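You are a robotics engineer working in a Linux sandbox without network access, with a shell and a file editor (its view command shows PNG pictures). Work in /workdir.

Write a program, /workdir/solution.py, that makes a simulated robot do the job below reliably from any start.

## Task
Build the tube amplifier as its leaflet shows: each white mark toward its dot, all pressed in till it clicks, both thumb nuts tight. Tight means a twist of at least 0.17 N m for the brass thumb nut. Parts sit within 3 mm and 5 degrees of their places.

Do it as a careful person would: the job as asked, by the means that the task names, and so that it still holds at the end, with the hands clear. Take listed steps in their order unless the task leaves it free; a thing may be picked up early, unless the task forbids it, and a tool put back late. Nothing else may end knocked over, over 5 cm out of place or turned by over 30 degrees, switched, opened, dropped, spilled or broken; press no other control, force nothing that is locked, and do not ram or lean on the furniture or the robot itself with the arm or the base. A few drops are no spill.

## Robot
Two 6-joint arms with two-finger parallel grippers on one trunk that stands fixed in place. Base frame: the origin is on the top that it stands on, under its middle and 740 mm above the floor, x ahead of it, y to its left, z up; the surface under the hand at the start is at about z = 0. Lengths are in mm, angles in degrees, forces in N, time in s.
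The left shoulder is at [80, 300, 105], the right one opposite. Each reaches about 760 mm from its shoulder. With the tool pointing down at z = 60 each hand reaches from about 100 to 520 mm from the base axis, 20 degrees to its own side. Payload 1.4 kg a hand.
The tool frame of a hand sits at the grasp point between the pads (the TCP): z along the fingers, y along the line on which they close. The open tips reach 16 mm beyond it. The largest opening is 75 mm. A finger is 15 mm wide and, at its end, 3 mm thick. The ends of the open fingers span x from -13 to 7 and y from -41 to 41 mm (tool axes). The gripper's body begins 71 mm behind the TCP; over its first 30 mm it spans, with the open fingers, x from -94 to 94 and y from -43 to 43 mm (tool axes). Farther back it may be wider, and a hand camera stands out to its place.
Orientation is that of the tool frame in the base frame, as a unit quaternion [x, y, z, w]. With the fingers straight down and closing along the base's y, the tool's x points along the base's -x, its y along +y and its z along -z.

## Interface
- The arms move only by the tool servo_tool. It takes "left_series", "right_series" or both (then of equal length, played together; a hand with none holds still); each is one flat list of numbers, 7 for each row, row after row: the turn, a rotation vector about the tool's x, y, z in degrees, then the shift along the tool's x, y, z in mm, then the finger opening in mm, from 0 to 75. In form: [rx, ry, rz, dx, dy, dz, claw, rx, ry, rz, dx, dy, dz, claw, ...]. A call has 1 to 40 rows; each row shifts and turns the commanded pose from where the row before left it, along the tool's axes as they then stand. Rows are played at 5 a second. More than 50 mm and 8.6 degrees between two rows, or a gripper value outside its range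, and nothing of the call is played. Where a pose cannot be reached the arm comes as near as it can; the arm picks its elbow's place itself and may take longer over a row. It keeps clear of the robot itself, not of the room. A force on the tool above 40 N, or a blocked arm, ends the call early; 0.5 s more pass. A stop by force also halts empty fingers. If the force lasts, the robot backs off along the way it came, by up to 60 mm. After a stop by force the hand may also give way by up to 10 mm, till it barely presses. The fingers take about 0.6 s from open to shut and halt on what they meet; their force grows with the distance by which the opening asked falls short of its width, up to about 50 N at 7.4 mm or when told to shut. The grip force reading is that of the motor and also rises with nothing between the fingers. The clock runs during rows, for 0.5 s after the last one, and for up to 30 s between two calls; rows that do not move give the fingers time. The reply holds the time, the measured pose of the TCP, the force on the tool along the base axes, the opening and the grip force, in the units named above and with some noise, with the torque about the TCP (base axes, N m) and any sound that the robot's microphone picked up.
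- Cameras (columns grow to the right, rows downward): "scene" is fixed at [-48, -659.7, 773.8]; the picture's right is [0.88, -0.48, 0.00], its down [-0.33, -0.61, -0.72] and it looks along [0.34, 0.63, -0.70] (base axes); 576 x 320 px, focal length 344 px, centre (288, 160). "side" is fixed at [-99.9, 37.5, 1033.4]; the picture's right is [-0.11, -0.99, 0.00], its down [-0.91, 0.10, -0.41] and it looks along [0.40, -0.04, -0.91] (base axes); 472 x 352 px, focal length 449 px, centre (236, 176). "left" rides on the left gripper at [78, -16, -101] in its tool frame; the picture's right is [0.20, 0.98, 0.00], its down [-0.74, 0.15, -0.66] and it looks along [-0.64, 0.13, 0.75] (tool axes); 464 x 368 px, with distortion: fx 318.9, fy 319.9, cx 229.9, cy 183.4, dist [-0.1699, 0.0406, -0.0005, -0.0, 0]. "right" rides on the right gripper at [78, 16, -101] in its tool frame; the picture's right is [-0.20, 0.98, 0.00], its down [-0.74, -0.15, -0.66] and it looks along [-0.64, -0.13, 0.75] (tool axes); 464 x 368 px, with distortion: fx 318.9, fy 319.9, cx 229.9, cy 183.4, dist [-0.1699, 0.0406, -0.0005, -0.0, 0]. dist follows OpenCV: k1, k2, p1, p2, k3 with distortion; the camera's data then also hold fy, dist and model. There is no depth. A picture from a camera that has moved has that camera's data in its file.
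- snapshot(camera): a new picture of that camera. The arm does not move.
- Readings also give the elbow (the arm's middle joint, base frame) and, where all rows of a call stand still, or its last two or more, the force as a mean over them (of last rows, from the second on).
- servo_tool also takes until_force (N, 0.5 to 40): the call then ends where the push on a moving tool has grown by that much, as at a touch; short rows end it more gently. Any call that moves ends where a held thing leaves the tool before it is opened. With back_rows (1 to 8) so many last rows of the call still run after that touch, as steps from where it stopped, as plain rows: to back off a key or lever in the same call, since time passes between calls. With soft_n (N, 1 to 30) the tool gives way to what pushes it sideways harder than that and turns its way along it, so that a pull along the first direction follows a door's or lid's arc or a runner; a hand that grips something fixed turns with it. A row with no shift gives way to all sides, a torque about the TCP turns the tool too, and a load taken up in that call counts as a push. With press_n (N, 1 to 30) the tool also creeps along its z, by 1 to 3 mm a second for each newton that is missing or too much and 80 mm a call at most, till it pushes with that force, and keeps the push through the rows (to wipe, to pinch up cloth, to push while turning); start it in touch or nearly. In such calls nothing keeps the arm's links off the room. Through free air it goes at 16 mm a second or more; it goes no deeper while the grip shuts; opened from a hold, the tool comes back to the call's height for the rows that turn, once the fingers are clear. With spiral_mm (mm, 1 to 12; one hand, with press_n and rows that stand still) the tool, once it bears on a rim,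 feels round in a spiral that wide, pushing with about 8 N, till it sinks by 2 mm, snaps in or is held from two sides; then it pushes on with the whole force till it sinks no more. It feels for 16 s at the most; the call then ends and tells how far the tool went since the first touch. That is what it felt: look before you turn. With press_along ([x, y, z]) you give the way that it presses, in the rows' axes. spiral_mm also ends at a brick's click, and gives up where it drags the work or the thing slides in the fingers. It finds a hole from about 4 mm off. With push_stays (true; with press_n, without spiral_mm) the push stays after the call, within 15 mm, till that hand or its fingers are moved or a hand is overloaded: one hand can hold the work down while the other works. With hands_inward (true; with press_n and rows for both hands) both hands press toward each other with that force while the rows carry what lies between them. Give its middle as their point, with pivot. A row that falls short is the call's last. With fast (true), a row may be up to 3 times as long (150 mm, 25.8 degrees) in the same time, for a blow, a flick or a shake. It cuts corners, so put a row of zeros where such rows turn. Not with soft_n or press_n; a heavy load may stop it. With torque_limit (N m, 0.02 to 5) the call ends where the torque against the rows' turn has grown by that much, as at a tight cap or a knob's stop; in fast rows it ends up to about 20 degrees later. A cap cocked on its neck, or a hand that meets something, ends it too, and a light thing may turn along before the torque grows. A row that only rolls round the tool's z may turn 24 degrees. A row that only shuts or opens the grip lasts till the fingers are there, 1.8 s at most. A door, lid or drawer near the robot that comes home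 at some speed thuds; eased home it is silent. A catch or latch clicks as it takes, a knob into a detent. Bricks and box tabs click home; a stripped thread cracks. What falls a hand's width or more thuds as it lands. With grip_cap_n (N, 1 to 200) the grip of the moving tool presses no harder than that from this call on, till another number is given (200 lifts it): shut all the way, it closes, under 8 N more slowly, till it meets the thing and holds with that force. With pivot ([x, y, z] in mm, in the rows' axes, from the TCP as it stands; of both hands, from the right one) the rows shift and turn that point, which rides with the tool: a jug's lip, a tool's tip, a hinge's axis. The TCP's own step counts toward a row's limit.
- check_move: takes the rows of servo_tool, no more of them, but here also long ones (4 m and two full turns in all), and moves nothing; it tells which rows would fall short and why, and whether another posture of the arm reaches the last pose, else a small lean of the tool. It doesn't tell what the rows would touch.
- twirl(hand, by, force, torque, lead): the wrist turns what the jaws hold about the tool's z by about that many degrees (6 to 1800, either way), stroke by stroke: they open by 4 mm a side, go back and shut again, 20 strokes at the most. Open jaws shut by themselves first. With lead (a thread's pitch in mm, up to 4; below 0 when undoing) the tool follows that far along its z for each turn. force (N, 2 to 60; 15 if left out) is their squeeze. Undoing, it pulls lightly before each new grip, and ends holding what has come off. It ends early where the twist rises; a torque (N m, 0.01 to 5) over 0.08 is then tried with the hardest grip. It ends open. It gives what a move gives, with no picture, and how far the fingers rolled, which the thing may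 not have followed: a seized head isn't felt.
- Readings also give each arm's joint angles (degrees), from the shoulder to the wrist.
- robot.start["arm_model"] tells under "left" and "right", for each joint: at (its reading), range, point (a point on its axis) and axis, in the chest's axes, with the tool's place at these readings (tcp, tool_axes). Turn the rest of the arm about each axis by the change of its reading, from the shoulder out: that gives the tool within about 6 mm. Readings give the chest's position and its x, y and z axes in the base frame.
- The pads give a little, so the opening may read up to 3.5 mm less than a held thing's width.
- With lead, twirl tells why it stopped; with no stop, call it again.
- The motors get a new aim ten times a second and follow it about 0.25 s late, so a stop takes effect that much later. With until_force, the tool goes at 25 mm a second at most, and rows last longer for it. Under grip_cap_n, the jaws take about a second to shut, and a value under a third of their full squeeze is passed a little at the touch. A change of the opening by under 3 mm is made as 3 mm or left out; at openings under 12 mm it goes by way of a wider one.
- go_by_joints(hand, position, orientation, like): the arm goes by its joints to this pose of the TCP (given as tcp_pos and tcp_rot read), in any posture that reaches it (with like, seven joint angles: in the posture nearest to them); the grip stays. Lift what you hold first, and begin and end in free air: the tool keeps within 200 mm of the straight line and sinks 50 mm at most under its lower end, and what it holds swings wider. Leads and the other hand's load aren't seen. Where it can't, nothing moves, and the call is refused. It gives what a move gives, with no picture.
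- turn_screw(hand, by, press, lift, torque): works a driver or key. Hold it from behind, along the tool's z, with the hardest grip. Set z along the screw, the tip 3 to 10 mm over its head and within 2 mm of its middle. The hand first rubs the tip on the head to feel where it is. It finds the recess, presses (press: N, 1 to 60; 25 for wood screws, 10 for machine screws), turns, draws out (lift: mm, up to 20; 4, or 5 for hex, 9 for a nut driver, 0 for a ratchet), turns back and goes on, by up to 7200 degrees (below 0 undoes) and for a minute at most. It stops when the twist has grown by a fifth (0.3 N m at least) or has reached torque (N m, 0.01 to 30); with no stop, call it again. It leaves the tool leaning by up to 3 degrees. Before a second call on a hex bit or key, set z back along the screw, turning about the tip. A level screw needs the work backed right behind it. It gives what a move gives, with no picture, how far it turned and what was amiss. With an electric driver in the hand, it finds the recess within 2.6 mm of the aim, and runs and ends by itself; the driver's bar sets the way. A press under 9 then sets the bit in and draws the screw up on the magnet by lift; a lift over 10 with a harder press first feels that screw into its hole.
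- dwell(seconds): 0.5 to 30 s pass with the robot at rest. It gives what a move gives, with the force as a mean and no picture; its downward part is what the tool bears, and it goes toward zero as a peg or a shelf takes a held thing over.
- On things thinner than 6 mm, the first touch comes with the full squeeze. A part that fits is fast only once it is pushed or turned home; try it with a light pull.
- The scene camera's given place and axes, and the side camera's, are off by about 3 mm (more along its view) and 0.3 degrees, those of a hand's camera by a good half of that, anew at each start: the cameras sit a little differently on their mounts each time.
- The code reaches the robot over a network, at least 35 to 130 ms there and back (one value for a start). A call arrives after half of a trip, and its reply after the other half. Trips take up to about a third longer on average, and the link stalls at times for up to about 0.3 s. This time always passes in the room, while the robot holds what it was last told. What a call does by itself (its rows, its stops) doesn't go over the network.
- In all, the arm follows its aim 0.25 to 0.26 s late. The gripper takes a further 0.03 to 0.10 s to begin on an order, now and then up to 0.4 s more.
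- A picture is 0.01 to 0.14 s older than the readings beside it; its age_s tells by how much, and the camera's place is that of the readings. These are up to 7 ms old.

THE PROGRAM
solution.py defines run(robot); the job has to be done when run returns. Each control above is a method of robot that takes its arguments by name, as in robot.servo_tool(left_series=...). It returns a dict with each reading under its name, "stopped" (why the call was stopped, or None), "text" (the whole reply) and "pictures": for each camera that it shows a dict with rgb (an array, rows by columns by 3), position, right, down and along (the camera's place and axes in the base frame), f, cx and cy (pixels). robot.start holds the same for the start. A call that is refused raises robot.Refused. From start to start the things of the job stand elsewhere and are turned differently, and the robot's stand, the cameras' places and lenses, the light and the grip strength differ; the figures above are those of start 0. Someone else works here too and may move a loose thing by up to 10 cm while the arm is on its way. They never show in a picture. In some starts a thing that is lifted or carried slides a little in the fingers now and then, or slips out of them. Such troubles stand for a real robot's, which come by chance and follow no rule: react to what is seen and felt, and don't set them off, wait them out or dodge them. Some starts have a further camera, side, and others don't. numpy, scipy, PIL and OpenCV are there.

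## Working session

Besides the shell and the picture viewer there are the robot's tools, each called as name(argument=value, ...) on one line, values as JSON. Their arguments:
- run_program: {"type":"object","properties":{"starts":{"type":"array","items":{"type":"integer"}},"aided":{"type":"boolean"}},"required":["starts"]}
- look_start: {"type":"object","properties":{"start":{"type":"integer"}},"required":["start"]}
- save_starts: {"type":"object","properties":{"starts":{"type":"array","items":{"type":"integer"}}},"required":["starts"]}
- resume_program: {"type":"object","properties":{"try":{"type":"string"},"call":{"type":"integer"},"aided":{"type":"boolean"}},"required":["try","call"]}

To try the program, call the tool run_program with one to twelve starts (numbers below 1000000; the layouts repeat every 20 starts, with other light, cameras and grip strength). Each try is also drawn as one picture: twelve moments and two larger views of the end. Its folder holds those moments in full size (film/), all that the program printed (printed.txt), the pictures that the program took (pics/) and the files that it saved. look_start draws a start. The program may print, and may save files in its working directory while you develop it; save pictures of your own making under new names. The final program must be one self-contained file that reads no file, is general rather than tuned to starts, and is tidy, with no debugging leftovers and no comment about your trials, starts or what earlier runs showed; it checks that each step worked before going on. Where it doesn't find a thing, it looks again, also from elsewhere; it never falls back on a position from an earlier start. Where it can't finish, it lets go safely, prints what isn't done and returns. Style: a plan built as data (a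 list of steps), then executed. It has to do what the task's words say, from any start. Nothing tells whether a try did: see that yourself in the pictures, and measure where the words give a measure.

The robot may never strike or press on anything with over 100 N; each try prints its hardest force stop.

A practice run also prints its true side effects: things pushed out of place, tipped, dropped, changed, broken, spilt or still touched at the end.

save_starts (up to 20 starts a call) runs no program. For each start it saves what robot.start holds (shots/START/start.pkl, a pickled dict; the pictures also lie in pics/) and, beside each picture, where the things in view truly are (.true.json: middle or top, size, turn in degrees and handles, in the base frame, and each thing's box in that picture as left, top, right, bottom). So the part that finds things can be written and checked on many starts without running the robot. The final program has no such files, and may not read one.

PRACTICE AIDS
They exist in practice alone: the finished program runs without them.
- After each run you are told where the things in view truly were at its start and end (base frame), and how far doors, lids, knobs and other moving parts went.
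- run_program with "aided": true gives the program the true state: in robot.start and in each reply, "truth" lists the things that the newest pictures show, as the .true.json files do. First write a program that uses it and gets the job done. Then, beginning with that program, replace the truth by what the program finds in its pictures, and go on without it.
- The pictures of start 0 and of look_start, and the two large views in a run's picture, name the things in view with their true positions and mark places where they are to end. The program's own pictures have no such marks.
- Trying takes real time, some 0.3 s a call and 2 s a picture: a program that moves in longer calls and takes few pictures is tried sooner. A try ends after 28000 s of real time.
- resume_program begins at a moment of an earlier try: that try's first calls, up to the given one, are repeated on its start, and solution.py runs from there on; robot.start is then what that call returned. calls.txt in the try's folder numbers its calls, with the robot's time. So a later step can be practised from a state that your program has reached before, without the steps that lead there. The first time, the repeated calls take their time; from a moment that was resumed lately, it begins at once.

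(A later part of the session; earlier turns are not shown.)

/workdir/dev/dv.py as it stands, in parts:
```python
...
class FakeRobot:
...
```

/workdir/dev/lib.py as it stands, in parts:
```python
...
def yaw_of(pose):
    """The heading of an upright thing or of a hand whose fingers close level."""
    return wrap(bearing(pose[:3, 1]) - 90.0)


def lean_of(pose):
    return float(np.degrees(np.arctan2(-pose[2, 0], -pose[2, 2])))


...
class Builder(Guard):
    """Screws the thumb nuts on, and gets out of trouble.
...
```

```bash
cd /workdir; cat dev/hooks.py dev/dv.py dev/st.py dev/sub.py p
```

```text
# ---- development only
import pickle as _pickle, sys as _sys, time as _time, os as _os
np.set_printoptions(suppress=True, linewidth=220, precision=1)
_LOG = []; _JOINTS = []
_OUT = [None]; _R = [None]
def say(*a):
    if _OUT[0] is None: _OUT[0] = open('out.txt', 'w')
    print('[%d]' % _R[0].n, *a, file=_OUT[0], flush=True)
class _Robot:
    def __init__(s, r): s.r = r; s.start = r.start; s.Refused = r.Refused; s.n = 0; s.truth = r.start.get('truth'); s.calls = open('io.txt', 'w')
    def __getattr__(s, name):
        f = getattr(s.r, name)
        def call(**k):
            try: r = f(**k)
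            except s.Refused as e: print('REFUSED', name, e, file=s.calls, flush=True); raise
            s.n += 1
            if r.get('truth'): s.truth = r['truth']
            hs = [h for h in HANDS if h + '_series' in k or k.get('hand') == h]
            extra = [l for l in r['text'].split('\n') if not l.startswith(('left_', 'right_', 'chest', 't:', 'taken', 'left joints', 'right joints'))]
            for h in hs if name != 'check_move' else []:
                print(s.n, r['t'], name[:5], h, len(k.get(h + '_series', [])) // 7, {a: (np.round(np.array(b, float), 2).tolist()) for a, b in k.items() if 'series' not in a and a != 'hand'}, r[h + '_tcp_pos'], 'F', r[h + '_contact_force'], 'M', r[h + '_wrist_torque'], 'g', r[h + '_opening'], r[h + '_finger_force'], *extra, file=s.calls, flush=True)
            if not hs or name == 'check_move': print(s.n, name, k.get('camera', ''), *extra, file=s.calls, flush=True)
            return r
        return call
_look = Arm.look
def _look2(s):
    v = _look(s); v.n = _R[0].n
    b = _B[0]
    _LOG.append(dict(n=v.n, hand=v.hand, joints=v.joints, opening=v.opening, reading=v.reading, mount=v.mount, pose=v.pose.copy(), rgb=cv2.imencode('.png', v.rgb)[1], truth=_R[0].truth, notes=dict(chassis=b and b.chassis, hold=s.hold, held=s.part and s.part.kind.name, parts=b and [(p.kind.name, p.pose.copy(), p.fitted) for p in b.parts], where=_sys._getframe(1).f_code.co_name + '<' + _sys._getframe(2).f_code.co_name)))
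    v.log = _LOG[-1]['notes']
    return v
Arm.look = _look2
_play = Link.play
def _play2(s, aims, rest=0, **o):
    try: _play(s, aims, rest, **o)
    finally:
        for a, poses in aims.items():
            _JOINTS.append((_R[0].n, a.name, [p.copy() for p in poses], a.aim.copy(), a.joints, a.reading, a.part and a.part.kind.name, _sys._getframe(3).f_code.co_name))
Link.play = _play2
_B = [None]; _init = Bench.__init__
def _init2(s, r): _B[0] = s; _init(s, r)
Bench.__init__ = _init2
def _state(b):
    ix = lambda p: p and b.parts.index(p)
    return dict(bench={k: v for k, v in vars(b).items() if k not in ('link', 'arms', 'parts', 'missed', 'slots', 'racked')}, racked=[dict(vars(p), kind=p.kind.name) for p in b.racked], parts=[dict(vars(p), kind=p.kind.name) for p in b.parts],
                arms={h: dict(aim=a.aim, claw=a.claw, lens=a.lens, hold=a.hold, more=dict(taken=a.taken, middle=a.middle, misplaced=a.misplaced), part=ix(a.part), errors=a.chain.errors) for h, a in b.arms.items()})
def save_state(b, tag=''):
    _os.makedirs('state', exist_ok=True); _pickle.dump(_state(b), open('state/%d.pkl' % _R[0].n, 'wb')); say('== state', tag)
def resumed(b):
    if _R[0].start['t'] == 0: return 0
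    run_, call = open('/workdir/dev/resume.txt').read().split()[:2]; load_state(b, run_, int(call))
    if any(a.part for a in b.arms.values()): b.recover()
    first = next(i for i, s in enumerate(PLAN) if s.slot and not b.part_in(s.slot))
    return first - (first > 2 and PLAN[first - 1].slot.kind is NUT and 'again' in open('/workdir/dev/resume.txt').read())
def on_trouble(b):
    save_state(b, 'trouble'); _R[0].snapshot(camera='scene')
    for a in b.arms.values():
        if np.linalg.norm(a.pose[:3, 3] - a.rest) > 30: a.look()
def load_state(b, run, call):
    import glob
    S = _pickle.load(open(glob.glob('/workdir/runs/%s/state/%d.pkl' % ('%03d_*' % run if isinstance(run, int) else run, call))[0], 'rb')); _R[0].n = call
    K = {k.name: k for k in globals().values() if isinstance(k, Kind)}
    vars(b).update(S['bench']); b.parts = [Part(**{k: v for k, v in dict(p, kind=K[p['kind']]).items() if k in Part.__dataclass_fields__}) for p in S['parts']]
    if 'racked' not in S: S['racked'] = [p for p in _pickle.load(open(sorted(glob.glob('/workdir/runs/%s/state/*.pkl' % run), key=lambda f: int(f.split('/')[-1][:-4]))[0], 'rb'))['parts'] if K[p['kind']].racked]
    b.racked = [Part(**dict(p, kind=K[p['kind']])) for p in S['racked']]
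    for h, a in b.arms.items():
        d = S['arms'][h]; vars(a).update(d.get('more', {})); a.aim, a.claw, a.lens, a.hold, a.chain.errors = d['aim'], d['claw'], d['lens'], d['hold'], d['errors']; a.part = None if d['part'] is None else b.parts[d['part']]
        if 'misplaced' not in d['more']:
            n = np.array([78, -16 * a.side, -101]); e = a.lens[:3, 3] - n; a.chain.errors[15:18] += e; a.lens[:3, 3] = n; a.misplaced = e * [-1, 1, -1]
_run = run
def run(robot):
    t0 = _time.time(); r = _R[0] = _Robot(robot)
    if 'left' not in r.start.get('pictures', {}) or 'right' not in r.start['pictures']:
        r.start = dict(r.start, pictures=_pickle.load(open('/workdir/shots/8/start.pkl', 'rb'))['pictures'])
    try: _run(r)
    except Exception:
        import traceback; say('CRASH', traceback.format_exc())
    finally:
        _pickle.dump(_LOG, open('log.pkl', 'wb')); _pickle.dump(_JOINTS, open('joints.pkl', 'wb')); _pickle.dump(robot.start.get('truth'), open('truth0.pkl', 'wb')); say('real', round(_time.time() - t0), 'cpu', round(_time.process_time()))
def nut_truth(c):
    ts = [t for t in _R[0].truth or [] if 'nut' in t['name'] and np.linalg.norm(np.array(t['centre']) - c) < 30]
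    return ts and (ts[0]['centre'], ts[0]['yaw'], ts[0]['foot_top_z'])
# forced faults, chosen by the start's number
_ST = int(_os.getcwd().split('start')[-1]) if 'start' in _os.getcwd() else -1
_DONE = set()
def _once(key):
    if key in _DONE: return
    _DONE.add(key); raise Trouble('FORCED %s' % (key,))
if _ST // 1000 == 7:      # no hard press in the grip
    _press = Fitter.press
    def _press2(s, arm, home, forces): return _press(s, arm, home, (12,) if arm.part and forces[0] == 14 else forces)
    Fitter.press = _press2
if _ST // 1000 == 8:      # trouble with a part over its slot
    _lower = Hands.lower
    def _lower2(s, arm, home, *a):
        who = _sys._getframe(1).f_code.co_name
        if who == 'insert' and arm.part.kind is RECTIFIER and 'doubt' not in _DONE: s.doubted = True; _DONE.add('doubt')
        if who in ('insert', 'start_nut'): _once(arm.part.kind.name)
        return _lower(s, arm, home, *a)
    Hands.lower = _lower2
    _lb = Guard.lower_bar
    def _lb2(s, homes): _once('bar'); return _lb(s, homes)
    Guard.lower_bar = _lb2
if _ST // 1000 == 9:      # trouble with a part in its slot
    _ins = Fitter.insert
    def _ins2(s, arm, slot, home):
        r = _ins(s, arm, slot, home); _once(slot.kind.name); return r
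    Fitter.insert = _ins2
    _sn = Builder.start_nut
    def _sn2(s, arm, slot): _sn(s, arm, slot); _once('nut')
    Builder.start_nut = _sn2
    _wind = wind
    def wind(*a): _once('wind'); return _wind(*a)
    _pb = Guard.pick_bar
    def _pb2(s, bar):
        _pb(s, bar)
        if 'one' not in _DONE: s.arms['left'].fingers(60, 4); _once('one')
    Guard.pick_bar = _pb2
import pickle, glob, sys, time
from lib import *
import lib; lib.say=lambda *a:None
np.set_printoptions(suppress=True,linewidth=220,precision=2)
PIC=dict(f=318.9,fy=319.9,cx=229.9,cy=183.4,dist=[-0.1699,0.0406,-0.0005,0,0],right=[1,0,0],down=[0,1,0],along=[0,0,1],position=[0,0,0])
def rundir(n): return sorted(glob.glob('/workdir/runs/%03d_start%s'%(n if isinstance(n,tuple) else (int(n),'*'))))[0]
def pk(n,f): return pickle.load(open(rundir(n)+'/'+f+'.pkl','rb'))
def mkview(l):
    v=View(dict(PIC,rgb=l['rgb'] if l['rgb'].ndim==3 else cv2.imdecode(l['rgb'],1)))
    for k in('n','hand','joints','opening','reading','mount','pose','truth','notes'): setattr(v,k,l[k])
    return v
def load(n): return {l['n']:mkview(l) for l in pickle.load(open(rundir(n)+'/log.pkl','rb'))}
def big(v,s=2): return cv2.resize(np.ascontiguousarray(v.rgb[::-1,::-1,::-1]),None,fx=s,fy=s,interpolation=cv2.INTER_CUBIC)
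def dots(im,px,col=(0,255,255),r=1):
    s=im.shape[1]/464
    for u in px: cv2.circle(im,(int(((463.5-u[0])*s-.5)*16),int(((367.5-u[1])*s-.5)*16)),int(16*r),col,-1,cv2.LINE_AA,4)
    return im
def label(im,t): cv2.putText(im,str(t),(3,14),0,.5,(0,255,255),1); return im
def sheet(ims,cols,out='/workdir/v/a.png'):
    H=max(i.shape[0] for i in ims); W=max(i.shape[1] for i in ims)
    ims=[cv2.copyMakeBorder(i,0,H-i.shape[0],0,W-i.shape[1],0) for i in ims]
    while len(ims)%cols: ims.append(ims[0]*0)
    cv2.imwrite(out,np.vstack([np.hstack(ims[r:r+cols]) for r in range(0,len(ims),cols)]))
class FakeRobot:
    Refused=KeyError
    def __init__(s,n=0): s.start=pickle.load(open(f'/workdir/shots/{n}/start.pkl','rb'))
def shape_fit(items, outline, p0, free=None, reaches=(4,3,2,1.5,1.5), pose_spread=None, prior=None, verbose=True):
    """items: list of [view, pose, group]; outline(p, eye) -> Nx6 in thing frame; p0 dict. pose_spread: 6 sigmas per group (None = fixed)."""
    from scipy.optimize import least_squares
    p=dict(p0); free=list(free or p0); groups=sorted({it[2] for it in items}) if pose_spread is not None else []
    x=np.r_[[p[k] for k in free],np.zeros(6*len(groups))]; x0=x.copy()
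    def unpack(x): return dict(p,**dict(zip(free,x))),{g:x[len(free)+6*i:len(free)+6*i+6] for i,g in enumerate(groups)}
    def shape(q,d,it):
        P=nudged(it[1],d[it[2]]) if groups else it[1]
        s=outline(q,carry(inverse(P),it[0].eye)); return carry(P,s[:,:3]),s[:,3:]@P[:3,:3].T
    for reach in reaches:
        q,d=unpack(x); obs=[]
        for it in items:
            v=it[0]; pts,tan=shape(q,d,it); seen=v.shows(v.pixels(pts))
            if len(it)>3: seen&=~hidden(v.eye,pts,it[3])
            f,nrm,st=v.edges(pts,tan,reach); obs.append((f,nrm,np.clip(st-.3,0,1)*seen,pts))
        def res(x,raw=False):
            q,d=unpack(x); out=[]
            for it,(f,nrm,w,p0_) in zip(items,obs):
                pts=shape(q,d,it)[0]
                if len(pts)!=len(f): pts=p0_
                m=((it[0].pixels(pts)-f)*nrm).sum(1); c=.25*reach; out.append(m if raw else np.sign(m)*c*np.sqrt(np.log1p((m/c)**2)*w))
            if raw: return out
            pr=[(x[i]-x0[i])/(prior or {}).get(k,5) for i,k in enumerate(free)]
            return np.concatenate(out+[np.array(pr)*.3]+[d[g]/pose_spread*.3 for g in groups])
        r=least_squares(res,x,x_scale='jac',max_nfev=12); x=r.x
    q,d=unpack(x); raw=res(x,True); good=[(abs(m)<1)&(o[2]>.2) for m,o in zip(raw,obs)]
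    cov=np.linalg.pinv(r.jac.T@r.jac)*.09
    if verbose: print({k:(round(float(q[k]),2),round(float(np.sqrt(cov[i,i])),2)) for i,k in enumerate(free)},'rms %.2f'%np.sqrt(np.mean(np.concatenate([m[g] for m,g in zip(raw,good)])**2)),'good %.2f'%(sum(g.sum() for g in good)/sum(len(g) for g in good)))
    return q,d,[shape(q,d,it)[0] for it in items],good
def crop(v,pts,good=None,size=300,pad=1.25,txt=None):
    px=v.pixels(pts); c=(px.min(0)+px.max(0))/2; h=max(12,(px.max(0)-px.min(0)).max()*pad/2); s=size/2/h
    M=np.array([[-s,0,size/2+s*c[0]],[0,-s,size/2+s*c[1]]]); im=cv2.warpAffine(np.ascontiguousarray(v.rgb[...,::-1]),M,(size,size),flags=cv2.INTER_CUBIC)
    for i,u in enumerate(px@M[:,:2].T+M[:,2]):
        if good is not False: cv2.circle(im,(int(u[0]*16),int(u[1]*16)),20,(0,255,0) if good is None or good[i] else (255,0,255),-1,cv2.LINE_AA,4)
    return label(im,v.n if txt is None else txt)
def N(c,r,n,mid=0,half=180):
    t=np.radians(mid+half*(2*(np.arange(n)+.5)/n-1)); x,y=np.cos(t),np.sin(t); return np.c_[c[0]+r*x,c[1]+r*y,c[2]+0*t,-y,x,0*t]
def NR(e,c,r,n,half=80): return N(c,r,n,bearing(e[:2]-np.array(c[:2])),half)
def FR(e,c,r,n,half=80): return N(c,r,n,bearing(e[:2]-np.array(c[:2]))+180,half)
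def L(a,b,n):
    a,b=np.array(a,float),np.array(b,float); return np.c_[a+(b-a)*((np.arange(n)+.5)/n)[:,None],np.tile((b-a)/np.linalg.norm(b-a),(n,1))]
def FL(e,c,r,lo,hi,n):
    c=np.array(c[:2],float); t=e[:2]-c; h=np.degrees(np.arccos(min(1,r/np.linalg.norm(t)))); S=[np.r_[c,0]+turn(UP*(bearing(t)+s*h))[:,0]*r for s in(-1,1)]
    return np.vstack([L(s+UP*lo,s+UP*hi,n) for s in S])
def chassis_views(run,ns=None,covered=()):
    V=load(run); C=pickle.load(open(rundir(run)+'/cal.pkl','rb'))[0]; out=[]
    for n,v in V.items():
        if ns and n not in ns: continue
        f=find_chassis(v) if n<28 else fit_outline(v,C,lambda e:chassis_outline(e,covered),[2,2,1.5,.4,.4,.5],(8,5,3,2),(),(DOTS,white_dots(v)))
        if f and f.count>50: out.append([v,f.pose,n])
    return out
NOM={TRANSFORMER:[(420,348,17),(420,-333,22)],CAPACITOR:[(420,273,3),(420,-408,8)],POWER_TUBE:[(420,198,-11),(420,-258,-6)],RECTIFIER:[(345,-258,27)],SMALL_TUBE:[(345,198,0),(345,273,0),(345,-333,0)],SHIELD:[(265,273,0),(265,198,0),(265,-333,0)],KNOB:[(265,348,-25),(265,-408,-20)],NUT:[(265,-258,0),(205,-258,0)]}
def nominal(C): return [Part(k,C@upright([x-357,y+30,k.stands[0]-61],w)) for k,l in NOM.items() for x,y,w in l]
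def survey(st,run=19):
    V=load((run,st)); B=Bench(FakeRobot(st)); C,E=pk((run,st),'cal2'); B.chassis=C
    for h,a in B.arms.items(): a.chain.errors=E[h]
    for v in V.values(): B.arms[v.hand].place(v)
    return B,V
KN={k.name:k for k in KINDS}
def held_view(v,size=420,pad=1.5,draw=True):
    k=KN[v.notes['held']]; f=fit_held(v,k,v.notes['hold']); return crop(v,carry(f.pose,k.outline(carry(inverse(f.pose),v.eye))[:,:3]),None if draw else False,size,pad)
def bench_at(v,st=2,_c={}):
    if st not in _c: _c[st]=Builder(FakeRobot(st),[])
    B=_c[st]; B.chassis=v.notes['chassis']; B.parts=[Part(KN[k],p,fitted=f) for k,p,f in v.notes['parts'] if k in KN]
    B.missed=[]
    for a in B.arms.values(): a.part=a.hold=None
    return B
def rel(v,slots):
    """held part and chassis from one picture -> offset of the part from its nearest slot"""
    B=bench_at(v); k=KN[v.notes['held']]; a=B.arms[v.hand]; a.part=Part(k,np.eye(4)); a.hold=v.notes['hold']
    f=fit_held(v,k,a.hold); S=B.sight_chassis(v); C=S@B.chassis
    s=min((s for s in slots if s.kind is k),key=lambda s:np.linalg.norm(carry(C,[*s.place,0])[:2]-f.place[:2]))
    return s,gap(upright([*s.place,s.seat]),inverse(C)@f.pose),gap(upright([*s.place,s.seat]),inverse(C)@v.tool@a.hold),f.merit,gap(B.chassis,C)
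def inhand(v):
    return mkview(dict(n=v.n,hand=v.hand,joints=v.joints,opening=v.opening,reading=v.reading,mount=v.mount,pose=v.mount.copy(),truth=None,notes=v.notes,rgb=v.rgb))
def seen_chassis(v):
    B=bench_at(v)
    if v.notes['held'] in KN: a=B.arms[v.hand]; a.part=Part(KN[v.notes['held']],np.eye(4)); a.hold=v.notes['hold']
    return B,B.sight_chassis(v)@B.chassis

def seated(kind,z,VV,SLOTS,cap=30,far=330):
    I=[]
    for v in VV:
        B=bench_at(v); C=None
        for s in SLOTS:
            if s.kind is not kind: continue
            P=B.chassis@upright([*s.place,z]); ps=[q for q in B.beneath(P) if q.fitted and q.kind is kind]
            if not ps: continue
            pil=B.pillars(ps[0])+([Part(KN[v.notes['held']],v.tool@v.notes['hold']).pillar] if v.notes['held'] else [])
            pts=carry(P,np.vstack([N((0,0,z_),kind.radius*.8,8) for z_ in(5,kind.height/2,kind.height)])[:,:3])
            if (v.shows(v.pixels(pts))&~hidden(v.eye,pts,pil)).mean()>.7 and np.linalg.norm(v.eye-P[:3,3])<far and abs(wrap(bearing(carry(inverse(P),v.eye))-180))<55:
                B,C=seen_chassis(v)
                if not np.allclose(C,B.chassis): I.append([v,C@upright([*s.place,z]),s.place,pil])
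    return I[::max(1,len(I)//cap)]
def zoom(v,c,h=45,size=360,gain=1):
    u=v.pixels(c); s=size/2/h; M=np.array([[-s,0,size/2+s*u[0]],[0,-s,size/2+s*u[1]]]); im=cv2.warpAffine(np.ascontiguousarray(v.rgb[...,::-1]),M,(size,size),flags=cv2.INTER_CUBIC)
    return label((255*(im/255.)**(1/gain)).astype(np.uint8),v.n)
import sys,glob,re
for d in sorted(glob.glob('/workdir/runs/%03d_*'%int(sys.argv[1])),key=lambda d:int(d.split('start')[1])):
    L=open(d+'/out.txt').read().split('\n'); row=[]; notes=[]; last=None; tries=0
    for l in L:
        m=re.match(r'\[(\d+)\]\s+(.*)',l)
        if not m: 
            if l.strip() and len(sys.argv)>2: notes.append(l[:150])
            continue
        n,t=m.groups()
        if t.startswith('press'):
            last=t.split()[1]; tries+=last=='6'
        if t.startswith('RESULT'): row.append('%s%s%s'%(last,'' if 'snap' in t or 'shield' in t else '!','' if tries<2 else 'x%d'%tries)); tries=0
        if t.startswith(('TROUBLE','CRASH','SLID','STOP','NOTE')): notes.append('[%s] %s'%(n,t[:130]))
    print(d.split('/')[-1],' '.join(row)); print('\n'.join('     '+x for x in notes))
def sub(f,a,b):
    f='/workdir/'+f; s=open(f).read(); assert s.count(a)>=1,(f,a); open(f,'w').write(s.replace(a,b))
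def cut(f,a,b,new):
    f='/workdir/'+f; s=open(f).read(); i=s.index(a); j=s.index(b,i) if b else len(s); open(f,'w').write(s[:i]+new+s[j:])
#!/bin/bash
# run python from stdin with dev helpers
cd /workdir/dev; PYTHONPATH=$PYTHONPATH:/workdir/dev python3 -c "from dv import *; from sub import *; exec(sys.stdin.read())"
```

```bash
cd /workdir; sed -n 1,60p runs/039_start8011/out.txt | cut -c1-200; grep -n "^1[23][0-9] \|^11[0-9] " runs/039_start8011/io.txt | cut -c1-260 | head -40
```

```text
[0] == state calibrate the arms
[32] [351.9 -29.3  60.2] 0.13730896585073538 ['left', 'left', 'left', 'left', 'left', 'left', 'left', 'right', 'right', 'right', 'right', 'right', 'right', 'right'] [ 0.2  0.1  0.2  2.8 -0.3 -0.1  0.4
[32] == state find the parts
[49] NOTE survey 0 ['power tube']
[67] NOTE survey -35 []
[67] == state fit the left transformer
[67] transformer left 2.8 yaw 17 0 lean 10 [415.6 349.6  24.8]
[70]   seen 70 0.97
[72]   seen 72 1.0
[74]   at [ 0.9 -0.1  0.1 -0.   0.  -0.2] [ 0.3 -0.4  1.   0.1 -0.1  0.2]
[77]   SLID [ 5.8  0.5 15.1 -0.4 -0.5  0. ]
[77]   held 77 0.95 [0. 0. 0. 0. 0. 0.]
[77] == state picked
[79]   held 79 0.96 [ 0.4 -0.6  0.1  0.5  0.3  0.8]
[79]   chassis 79 (32, 0.82, array([ 1.8, -0.1,  0.1, -0. , -0.1, -0. ]))
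[85]   held 85 0.94 [ 0.2 -0.4 -0.1  0.3  0.1  0.5]
[85]   chassis 85 (38, 0.84, array([ 0.8, -0.8,  0.7,  0.1, -0.3, -0.2]))
[87] TROUBLE fit the left transformer FORCED transformer
[87] == state trouble
[90]   pulled -4.3 [ 3.5 -2.6 -1.2]
[93] == state fit the left transformer
[94]   chassis 94 None
[94]   home 94 0.87 [ 0.3 -0.9  0.5  0.1  0.1  0. ]
[94] NOTE push home left transformer 0.5344881231377485
[96]   chassis 96 None
[102]   down 16.0 [-0.3  0.6 14.6  0.2 -0.2  0. ] [ 2.4 -1.4  1.4]
[103]   down 13.5 [-0.4  0.4 11.3 -0.2  0.1 -0.2] [ 0.  -0.9  0.5]
[104]   down 11.0 [ 0.3 -0.4  9.6 -0.1  0.  -0.2] [-2.3  2.1 -2.1]
[105]   down 8.5 [ 0.2 -0.4  8.1 -0.1  0.  -0.2] [-0.2  1.1  0.3]
[106]   down 6.0 [-0.4  0.3  4.  -0.1  0.3  0.2] [-5.4  2.9 -4.1]
[107]   down 3.5 [ 0.1 -0.4  3.2  0.1 -0.1  0.1] [ 2.1 -0.5  1.2]
[108]   down 1.0 [ 0.6 -0.3  0.4  0.1 -0.1  0.1] [ 1.6 -2.2  0.7]
[109]   down -1.5 [ 0.4 -0.1 -1.2 -0.1 -0.2  0.2] [ 2.5 -1.5  1.5]
[111]   press 6 [ 0.3  0.1 -2.3 -0.3 -0.2 -0. ] [-1.8  1.   2.5] []
[112]   press 10 [ 0.2 -0.5 -2.8 -0.3 -0.4 -0.1] [ 2.7 -2.  11.5] []
[113]   press 14 [-0.8 -0.2 -3.6 -0.  -0.1 -0.1] [-3.   1.8 11. ] []
[114]   press 18 [-0.5  0.1 -4.1 -0.  -0.1 -0.2] [ 1.  -1.3 17. ] ['heard: snap']
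[117] == state fit the right transformer
[117] transformer right 8.5 yaw 22 0 lean 10 [ 415.1 -332.3   25.6]
[120]   seen 120 0.96
[122]   seen 122 0.87
[126]   at [1.4 1.6 0.4 0.2 0.  0.1] [-0.3 -0.3 -1.6  0.1  0.4  0.1]
[129]   held 129 0.98 [ 0.3 -0.9  0.6  0.5  0.6  0.1]
[129] == state picked
[130] TROUBLE fit the right transformer stopped in row 8 (right hand): the held thing left the tool; the commanded pose is now the measured one
[130] == state trouble
[142] NOTE gathered transformer [ 418.8 -300.5  159.6] 1 [ 414.4 -256.3   26.2]
[160] NOTE survey 0 ['transformer']
[178] NOTE survey -35 ['transformer']
[196] NOTE survey 30 ['transformer']
[196] == state fit the right transformer
[196] TROUBLE fit the right transformer a transformer is not to be found
[196] == state trouble
[200] == state fit the right transformer
[200] TROUBLE fit the right transformer a transformer is not to be found
[200] == state trouble
[204] == state fit the right transformer
[204] TROUBLE fit the right transformer a transformer is not to be found
[204] == state trouble
[208] == state fit the right transformer
110:110 182.1 servo left 1 {} [413.7, 80.0, 153.3] F [1.3, -1.2, 1.6] M [-0.04, 0.08, 0.01] g 18.1 0.0
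111:111 183.5 servo left 4 {} [413.5, 80.4, 152.3] F [-1.8, 1.0, 2.5] M [0.03, 0.02, 0.04] g 18.1 0.1
112:112 184.7 servo left 3 {} [413.2, 79.9, 151.8] F [2.7, -2.0, 11.5] M [0.11, 0.18, -0.04] g 18.1 0.1
113:113 185.9 servo left 3 {} [412.6, 79.8, 151.0] F [-3.0, 1.8, 11.0] M [0.05, 0.0, 0.0] g 18.1 0.1
114:114 187.1 servo left 3 {} [412.9, 80.1, 150.5] F [1.0, -1.3, 17.0] M [0.11, 0.12, 0.07] g 18.1 0.1 heard: snap
115:115 188.6 servo left 4 {} [413.2, 79.4, 154.1] F [6.9, -3.5, 5.0] M [0.03, 0.09, -0.04] g 18.1 0.1
116:116 190.2 servo left 5 {} [414.1, 80.5, 180.9] F [-1.9, 0.8, -1.2] M [-0.04, -0.01, 0.01] g 18.1 0.0
117:117 191.6 servo left 2 {} [413.8, 80.6, 180.2] F [-0.9, 1.1, -1.2] M [-0.03, 0.01, -0.01] g 60.2 0.0
118:118 195.6 servo left 15 {} [262.9, 299.4, 215.0] F [0.7, 0.4, 0.7] M [0.0, 0.02, 0.04] g 60.2 0.0
119:119 198.4 servo right 10 {} [384.0, -345.6, 119.1] F [-1.3, 0.6, -0.6] M [-0.04, -0.01, -0.02] g 69.9 0.1
120:120 snapshot right
121:121 201.0 servo right 6 {} [412.4, -334.8, 92.8] F [2.0, -1.5, 0.5] M [0.02, 0.03, 0.08] g 69.9 0.2
122:122 snapshot right
123:123 202.4 servo right 3 {} [415.4, -333.6, 75.7] F [-0.4, -0.5, 1.2] M [0.02, 0.02, 0.01] g 69.9 0.1
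124:124 203.2 servo right 1 {} [415.7, -333.2, 73.5] F [0.5, 0.9, 1.1] M [0.04, 0.03, 0.05] g 69.9 0.0
125:125 204.1 servo right 1 {} [415.6, -333.1, 70.6] F [-1.2, -0.7, -0.5] M [0.0, 0.06, -0.01] g 69.9 0.0
126:126 204.9 servo right 1 {} [415.7, -333.1, 70.7] F [-2.0, -0.5, -0.3] M [0.04, 0.01, 0.03] g 69.9 0.0
127:127 206.4 servo right 4 {} [417.0, -332.6, 70.9] F [-0.1, -0.3, 0.3] M [0.06, 0.0, 0.0] g 45.8 58.9
128:128 208.3 servo right 6 {} [414.6, -332.2, 97.2] F [-2.0, -0.6, -4.6] M [0.0, -0.05, 0.04] g 45.8 59.3
129:129 snapshot right
130:130 211.6 servo right 19 {} [414.0, -302.4, 206.2] F [1.4, 0.0, -0.2] M [-0.01, 0.02, 0.03] g 0.0 45.5 heard: thud stopped in row 8 (right hand): the held thing left the tool; the commanded pose is now the measured one
131:131 snapshot scene
132:132 snapshot right
133:133 213.2 servo right 2 {} [414.0, -302.6, 206.1] F [-0.9, 0.3, 0.4] M [0.03, -0.02, 0.0] g 12.0 0.0
134:134 215.1 servo right 6 {} [415.1, -302.8, 240.0] F [2.3, 0.1, -0.5] M [0.0, -0.01, -0.04] g 12.0 0.1
135:135 217.3 servo right 7 {} [395.0, -315.5, 152.5] F [1.6, 0.2, 0.8] M [0.02, -0.03, -0.01] g 75.0 0.0
136:136 snapshot right
137:137 221.9 servo right 18 {} [352.8, -280.4, 152.3] F [1.6, 0.2, 0.1] M [0.03, 0.01, 0.03] g 75.0 0.1
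138:138 snapshot right
139:139 226.4 servo right 8 {} [402.4, -236.5, 146.9] F [-1.0, -0.7, -1.1] M [0.02, 0.04, -0.01] g 75.0 0.0
```

```bash
cd /workdir; for d in runs/03[2-9]_*; do grep -H "SLID\|lost\|leaves\|left the\|not where" $d/out.txt 2>/dev/null | cut -c1-170 | head -8; done; grep -l "thud" runs/*/io.txt
```

```text
runs/032_start0/out.txt:[78] TROUBLE left transformer stopped in row 4 (left hand): the held thing left the tool; the commanded pose is now the measured one
runs/032_start0/out.txt:[815]   SLID [-0.4 -0.2  0.7  0.   0.3 -0. ]
runs/032_start3/out.txt:[211]   SLID [ 6.9  0.8 -2.4  0.  10.   3. ]
runs/032_start3/out.txt:[588] TROUBLE right shield the shield is not where it was
runs/032_start3/out.txt:[684] TROUBLE left knob the knob is not where it was
runs/032_start4/out.txt:[553] TROUBLE right shield the shield is not where it was
runs/032_start5/out.txt:[283] TROUBLE middle rectifier tube the rectifier tube is not where it was
runs/032_start5/out.txt:[508]   SLID [-0.   0.4  1.5 -0.1  1.6 -0. ]
runs/032_start6/out.txt:[500] TROUBLE middle shield the shield is not where it was
runs/032_start7/out.txt:[193]   SLID [ 7.8 -0.2 26.7 -0.2 -0.4 -0.8]
runs/032_start7/out.txt:[193]   SLID [ 0.1 -0.   0.1  0.1  0.2  0. ]
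runs/032_start7/out.txt:[581]   SLID [ 1.6  0.   3.4  0.1 -0.1 -0. ]
runs/032_start7/out.txt:[743] TROUBLE right thumb nut the thumb nut is not where it was
runs/033_start0/out.txt:    raise Trouble("the %s is not where it was" % kind.name)
runs/033_start0/out.txt:<run_path>.Trouble: the thumb nut is not where it was
runs/034_start0/out.txt:[910]   SLID [ 0.4 -0.3  0.5 -0.1  2.   0. ]
runs/039_start22/out.txt:[363]   SLID [0.6 0.1 0.5 0.1 2.1 0. ]
runs/039_start23/out.txt:[566] TROUBLE fit the right shield the shield is not where it was
runs/039_start29/out.txt:[113]   SLID [ 5.  -0.8 15.1  0.4  3.2  0.2]
runs/039_start29/out.txt:[113]   SLID [-1.2 -0.1 -0.1  0.2 -3.9  0.5]
runs/039_start33/out.txt:[198] TROUBLE fit the left capacitor the chassis is not where it was
runs/039_start35/out.txt:[116]   SLID [-0.9 -0.5  3.2  0.2 -3.4  0.1]
runs/039_start35/out.txt:[116]   SLID [ 0.6  0.1 -0.1 -0.1  1.5 -0.4]
runs/039_start35/out.txt:[347]   SLID [-0.6  0.  -0.6 -0.2 -1.7  0.4]
runs/039_start35/out.txt:[597] TROUBLE fit the left knob the knob is not where it was
runs/039_start37/out.txt:[356]   SLID [ 0.4  0.4  1.  -0.1  1.3 -0. ]
runs/039_start37/out.txt:[375]   SLID [0.  0.1 0.4 0.  0.7 0. ]
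runs/039_start8011/out.txt:[77]   SLID [ 5.8  0.5 15.1 -0.4 -0.5  0. ]
runs/039_start8011/out.txt:[130] TROUBLE fit the right transformer stopped in row 8 (right hand): the held thing left the tool; the commanded pose is now the measured one
runs/039_start9012/out.txt:[78]   SLID [ 8.7  0.2 23.8  0.  -1.3  0.6]
runs/039_start9012/out.txt:[117] TROUBLE fit the left transformer stopped in row 5 (left hand): the held thing left the tool; the commanded pose is now the measured one
runs/039_start9012/out.txt:[844] TROUBLE fit the left shield the shield is not where it was
runs/039_start8011/io.txt
```

```bash
cd /workdir; sed -n 1,22p runs/039_start9012/out.txt | cut -c1-200; grep -n "TROUBLE\|NOTE\|pulled" runs/039_start9012/out.txt | cut -c1-200 | head -40; grep "^7[4-9] \|^8[0-9] " runs/039_start9012/io.txt | cut -c1-220; grep "^11[0-9] " runs/039_start9012/io.txt | cut -c1-260; grep -h "withdraw\|hands clear" runs/039_start8011/out.txt | cut -c1-300 | head -4
```

```text
[0] == state calibrate the arms
[32] [352.7 -37.1  60.2] 0.7802740093416674 ['left', 'left', 'left', 'left', 'left', 'left', 'left', 'right', 'right', 'right', 'right', 'right', 'right', 'right'] [-0.1  0.6  0.2 -3.8 -1.4  1.   0.3 
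[32] == state find the parts
[49] NOTE survey 0 ['power tube']
[67] NOTE survey -35 []
[67] == state fit the left transformer
[67] transformer left 9.4 yaw 17 1 lean 14 [413.7 342.   25.7]
[70]   seen 70 0.94
[72]   seen 72 0.98
[75]   at [-0.3  2.4 -0.2  0.   0.1  0.8] [-0.1  0.2  0.1  0.1 -0.2 -0. ]
[78]   SLID [ 8.7  0.2 23.8  0.  -1.3  0.6]
[78]   held 78 0.96 [0. 0. 0. 0. 0. 0.]
[78] == state picked
[78] TROUBLE fit the left transformer the left hand finds no free way
[78] == state trouble
[82]   held 82 0.99 [-0.1 -0.1 -0.1  0.  -0.2  0.1]
[87]   down 18.9 [ 1.  -0.7 21.  -0.  -0.  -0. ] [ 1.9 -0.1 -2.9]
[88]   down 16.4 [-0.8 -0.3 18.7 -0.   0.1 -0. ] [ 0.6  0.2 -3.6]
[89]   down 13.9 [-0.5  0.4 15.7 -0.  -0.   0.1] [ 2.8 -1.  -2.3]
[90]   down 11.4 [-0.3 -1.3 14.2 -0.  -0.1 -0. ] [ 7.2  1.3 -2.4]
[91]   down 8.9 [-0.7 -0.2 11.6 -0.1 -0.   0.1] [-3.5 -1.6 -5.4]
[92]   down 6.4 [ 0.5  0.5 10.7  0.  -0.2  0.1] [-0.2  0.2 -3.3]
4:[49] NOTE survey 0 ['power tube']
5:[67] NOTE survey -35 []
14:[78] TROUBLE fit the left transformer the left hand finds no free way
37:[117] TROUBLE fit the left transformer stopped in row 5 (left hand): the held thing left the tool; the commanded pose is now the measured one
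39:[125] NOTE gathered transformer [411.3 326.5 121.1] 0 [419.9 341.7  25.8]
56:[150] TROUBLE fit the left transformer FORCED transformer
58:[153]   pulled -0.2 [-0.7  1.6 -4.3]
62:[157] NOTE push home left transformer 1.4339227028858659
121:[249] TROUBLE fit the right capacitor FORCED capacitor
123:[252]   pulled 0.1 [-2.4 -0.6 -3.9]
127:[256] NOTE push home right capacitor 7.044689738098924
184:[339] TROUBLE fit the left power tube FORCED power tube
186:[342]   pulled 6.7 [-1.8  1.5 -2.1]
245:[427] TROUBLE fit the middle rectifier tube FORCED rectifier tube
247:[430]   pulled 4.6 [-4.6 -5.5 -4.1]
356:[589] TROUBLE fit the right small tube FORCED small tube
358:[592]   pulled 7.2 [-0.3 -2.  -1.7]
519:[823] TROUBLE fit the left shield FORCED shield
521:[826]   pulled 7.6 [-1.2  0.9 -0.6]
530:[844] TROUBLE fit the left shield the shield is not where it was
532:[856] NOTE gathered shield [259.5 266.9  10. ] 1 [411.1  78.7  74.8]
533:[873] NOTE survey 0 ['shield']
534:[891] NOTE survey -35 ['shield']
535:[909] NOTE survey 30 ['shield']
537:[909] TROUBLE fit the left shield a shield is not to be found
540:[913] TROUBLE fit the left shield a shield is not to be found
543:[917] TROUBLE fit the left shield a shield is not to be found
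546:[921] TROUBLE fit the left shield a shield is not to be found
74 143.6 servo left 1 {} [411.1, 342.7, 68.7] F [0.3, -0.3, 1.2] M [0.01, 0.03, 0.04] g 69.9 0.1
75 144.4 servo left 1 {} [411.7, 342.8, 67.5] F [-0.2, -0.8, 0.5] M [0.0, 0.01, 0.03] g 69.9 0.0
76 146.2 servo left 4 {} [411.4, 342.8, 66.2] F [0.7, 0.0, 0.0] M [0.08, -0.02, -0.06] g 45.8 57.7
77 148.6 servo left 6 {} [410.1, 343.9, 93.2] F [-1.3, -0.3, -3.3] M [0.05, -0.01, -0.01] g 45.5 56.6
78 snapshot left
79 snapshot scene
80 snapshot left
81 152.2 servo left 3 {} [412.2, 344.0, 117.7] F [-6.5, -0.8, -7.5] M [0.01, -0.04, 0.06] g 45.5 57.4
82 snapshot left
83 153.5 servo left 3 {} [413.3, 344.9, 105.6] F [0.1, -1.2, -3.1] M [0.0, 0.06, -0.03] g 45.5 56.4
84 154.5 servo left 1 {} [415.1, 343.4, 107.1] F [5.1, 0.6, -2.1] M [-0.02, 0.06, -0.03] g 45.5 56.9
85 155.3 servo left 1 {} [415.3, 344.3, 106.8] F [3.5, 0.7, -2.9] M [0.02, 0.05, 0.01] g 45.5 56.9
86 156.1 servo left 1 {} [415.1, 343.9, 108.1] F [-0.9, -0.1, -4.6] M [0.06, 0.0, -0.02] g 45.5 57.0
87 157.1 servo left 2 {} [416.7, 343.3, 107.5] F [1.9, -0.1, -2.9] M [-0.02, 0.03, -0.05] g 45.5 56.8
88 158.2 servo left 2 {} [415.0, 343.7, 105.2] F [0.6, 0.2, -3.6] M [0.01, 0.03, -0.02] g 45.5 56.7
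89 159.2 servo left 2 {} [415.2, 344.4, 102.2] F [2.8, -1.0, -2.3] M [-0.01, 0.1, 0.0] g 45.5 56.5
110 182.1 servo left 6 {} [409.4, 339.5, 87.4] F [-0.9, 0.0, -0.5] M [0.01, 0.01, 0.0] g 69.6 0.0
111 snapshot left
112 183.6 servo left 3 {} [411.5, 340.6, 69.6] F [0.5, -0.2, 0.0] M [0.01, 0.0, 0.02] g 69.6 0.0
113 184.7 servo left 1 {} [412.9, 342.2, 66.8] F [-5.3, -1.4, -2.3] M [0.05, -0.02, -0.02] g 69.6 0.1
114 186.3 servo left 4 {} [413.0, 342.6, 66.5] F [1.0, -0.5, 0.5] M [-0.07, 0.08, 0.04] g 45.8 57.0
115 188.1 servo left 6 {} [409.3, 342.1, 92.6] F [-2.6, -0.3, -4.5] M [0.01, -0.02, 0.03] g 45.8 57.0
116 snapshot left
117 191.7 servo left 22 {} [410.8, 326.3, 163.2] F [0.9, 0.1, 0.2] M [-0.01, 0.0, 0.0] g 0.0 44.0 stopped in row 5 (left hand): the held thing left the tool; the commanded pose is now the measured one
118 snapshot scene
119 snapshot left
[216] TROUBLE take the hands clear right hand out of reach, approached as far as the arm can: row 1 (row 1: joint 4 at its end (1 is at the shoulder); short by 9.0 mm and 0.0 degrees)
[220] TROUBLE take the hands clear right hand out of reach, approached as far as the arm can: row 1 (row 1: joint 4 at its end (1 is at the shoulder); short by 4.0 mm and 0.0 degrees)
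[224] TROUBLE take the hands clear right hand out of reach, approached as far as the arm can: row 1 (row 1: joint 4 at its end (1 is at the shoulder); short by 4.0 mm and 0.0 degrees)
[228] TROUBLE take the hands clear right hand out of reach, approached as far as the arm can: row 1 (row 1: joint 4 at its end (1 is at the shoulder); short by 4.0 mm and 0.0 degrees)
```

```bash
cd /workdir; grep "^19[3-9] \|^2[0-2][0-9] " runs/039_start8011/io.txt | grep -v snapshot | cut -c1-250 | head -12; ./p <<'E'
J=pk((39,8011),'joints')
for n,h,poses,aim,j,rd,part,fn in J:
    if 192<=n<=225: print(n,h,fn,j.round(0),len(poses),poses and (poses[0][:3,3].round(0),round(lean_of(poses[0])),round(yaw_of(poses[0]))),rd[:3,3].round(0),round(lean_of(rd)))
B=Builder(FakeRobot(0),[]); print(B.arms['right'].chain.limits)
S=pk((39,8011),'state/216'); print(S['arms']['right']['errors'][:9])
E
grep -n "TROUBLE" runs/039_start29/out.txt | cut -c1-150 | head -3
```

```text
193 328.9 servo right 6 {} [201.3, -237.6, 130.9] F [0.7, -0.6, 1.2] M [0.05, 0.05, 0.04] g 75.0 0.1
195 332.3 servo right 11 {} [176.8, -44.5, 160.9] F [-0.1, -0.6, -1.1] M [0.03, -0.01, 0.02] g 75.0 0.1
199 343.2 servo right 2 {} [176.8, -44.2, 161.1] F [-0.4, -0.7, -0.7] M [0.02, -0.02, 0.03] g 75.0 0.0
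200 344.5 servo right 3 {} [177.4, -44.3, 169.9] F [-0.5, -0.9, -0.8] M [0.06, -0.01, 0.01] g 75.0 0.0
203 345.8 servo right 2 {} [177.4, -44.3, 170.0] F [-0.3, -1.3, -1.1] M [0.02, -0.01, -0.01] g 75.0 0.0
204 347.1 servo right 3 {} [178.0, -44.1, 178.7] F [-0.9, -0.6, -2.1] M [0.06, -0.02, -0.03] g 75.0 0.2
207 348.3 servo right 2 {} [178.0, -44.1, 178.7] F [-1.2, -0.5, -1.2] M [0.01, -0.03, -0.03] g 75.0 0.0
208 349.6 servo right 3 {} [178.3, -43.1, 186.9] F [0.4, -1.1, -0.2] M [0.03, -0.01, -0.01] g 75.0 0.1
211 350.8 servo right 2 {} [178.3, -43.0, 186.9] F [-0.8, -0.7, -0.8] M [0.08, -0.04, -0.01] g 75.0 0.0
212 352.1 servo right 3 {} [179.1, -42.9, 194.4] F [-0.4, -1.0, -1.6] M [0.01, -0.07, 0.01] g 75.0 0.1
215 353.3 servo right 2 {} [179.1, -42.8, 194.4] F [-0.4, -1.2, -1.3] M [0.03, -0.03, 0.02] g 75.0 0.1
216 354.2 servo right 2 {} [179.1, -42.8, 194.5] F [0.7, -1.1, -1.7] M [0.03, -0.01, -0.03] g 75.0 0.1 right hand out of reach, approached as far as the arm can: row 1 (row 1: joint 4 at its end (1 is at the shoulder); short by 9.0 mm and 0.0 degrees
193 right travel [ 11. -21. 120.  79.  89.  44.] 5 (array([ 266., -265.,  152.]), 1, -33) [ 201. -238.  131.] 0
195 right travel [55. -1. 98. 80. 88. 88.] 10 (array([ 199., -219.,  134.]), 0, -33) [177. -44. 161.] -2
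199 right recover [55. -1. 98. 80. 88. 88.] 0 [] [177. -44. 161.] -2
200 right draw_back [55. -1. 95. 82. 88. 88.] 2 (array([177., -45., 166.]), -2, -33) [177. -44. 170.] -2
203 right recover [55. -1. 95. 82. 88. 88.] 0 [] [177. -44. 170.] -2
204 right draw_back [55. -0. 93. 84. 88. 88.] 2 (array([177., -44., 176.]), -2, -33) [178. -44. 179.] -2
207 right recover [55. -0. 93. 84. 88. 88.] 0 [] [178. -44. 179.] -2
208 right draw_back [55.  0. 91. 86. 88. 88.] 2 (array([178., -44., 184.]), -2, -33) [178. -43. 187.] -2
211 right recover [55.  0. 91. 86. 88. 88.] 0 [] [178. -43. 187.] -2
212 right draw_back [55.  1. 89. 88. 88. 88.] 2 (array([178., -44., 193.]), -2, -33) [179. -43. 194.] -2
215 right recover [55.  1. 89. 88. 88. 88.] 0 [] [179. -43. 194.] -2
216 right draw_back [55.  1. 89. 88. 88. 88.] 1 (array([179., -43., 204.]), -2, -33) [179. -43. 194.] -2
219 right recover [55.  1. 89. 88. 88. 88.] 0 [] [179. -43. 194.] -2
220 right draw_back [55.  0. 89. 88. 88. 88.] 2 (array([179., -43., 199.]), -2, -33) [179. -43. 195.] -2
223 right recover [55.  0. 89. 88. 88. 88.] 0 [] [179. -43. 195.] -2
224 right draw_back [55.  0. 88. 88. 88. 88.] 2 (array([179., -43., 200.]), -2, -33) [180. -43. 196.] -2
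[[-148.  173.]
 [ -88.  118.]
 [   2.  175.]
 [ -88.   88.]
 [   2.  178.]
 [-118.  118.]]
[ 0.23  0.57  0.38  1.99  1.38 -2.78  0.21  0.16  0.12]
451:[671] TROUBLE fit the right thumb nut a place is out of the right arm's reach
455:[673] TROUBLE fit the right thumb nut a place is out of the right arm's reach
459:[675] TROUBLE fit the right thumb nut a place is out of the right arm's reach
```

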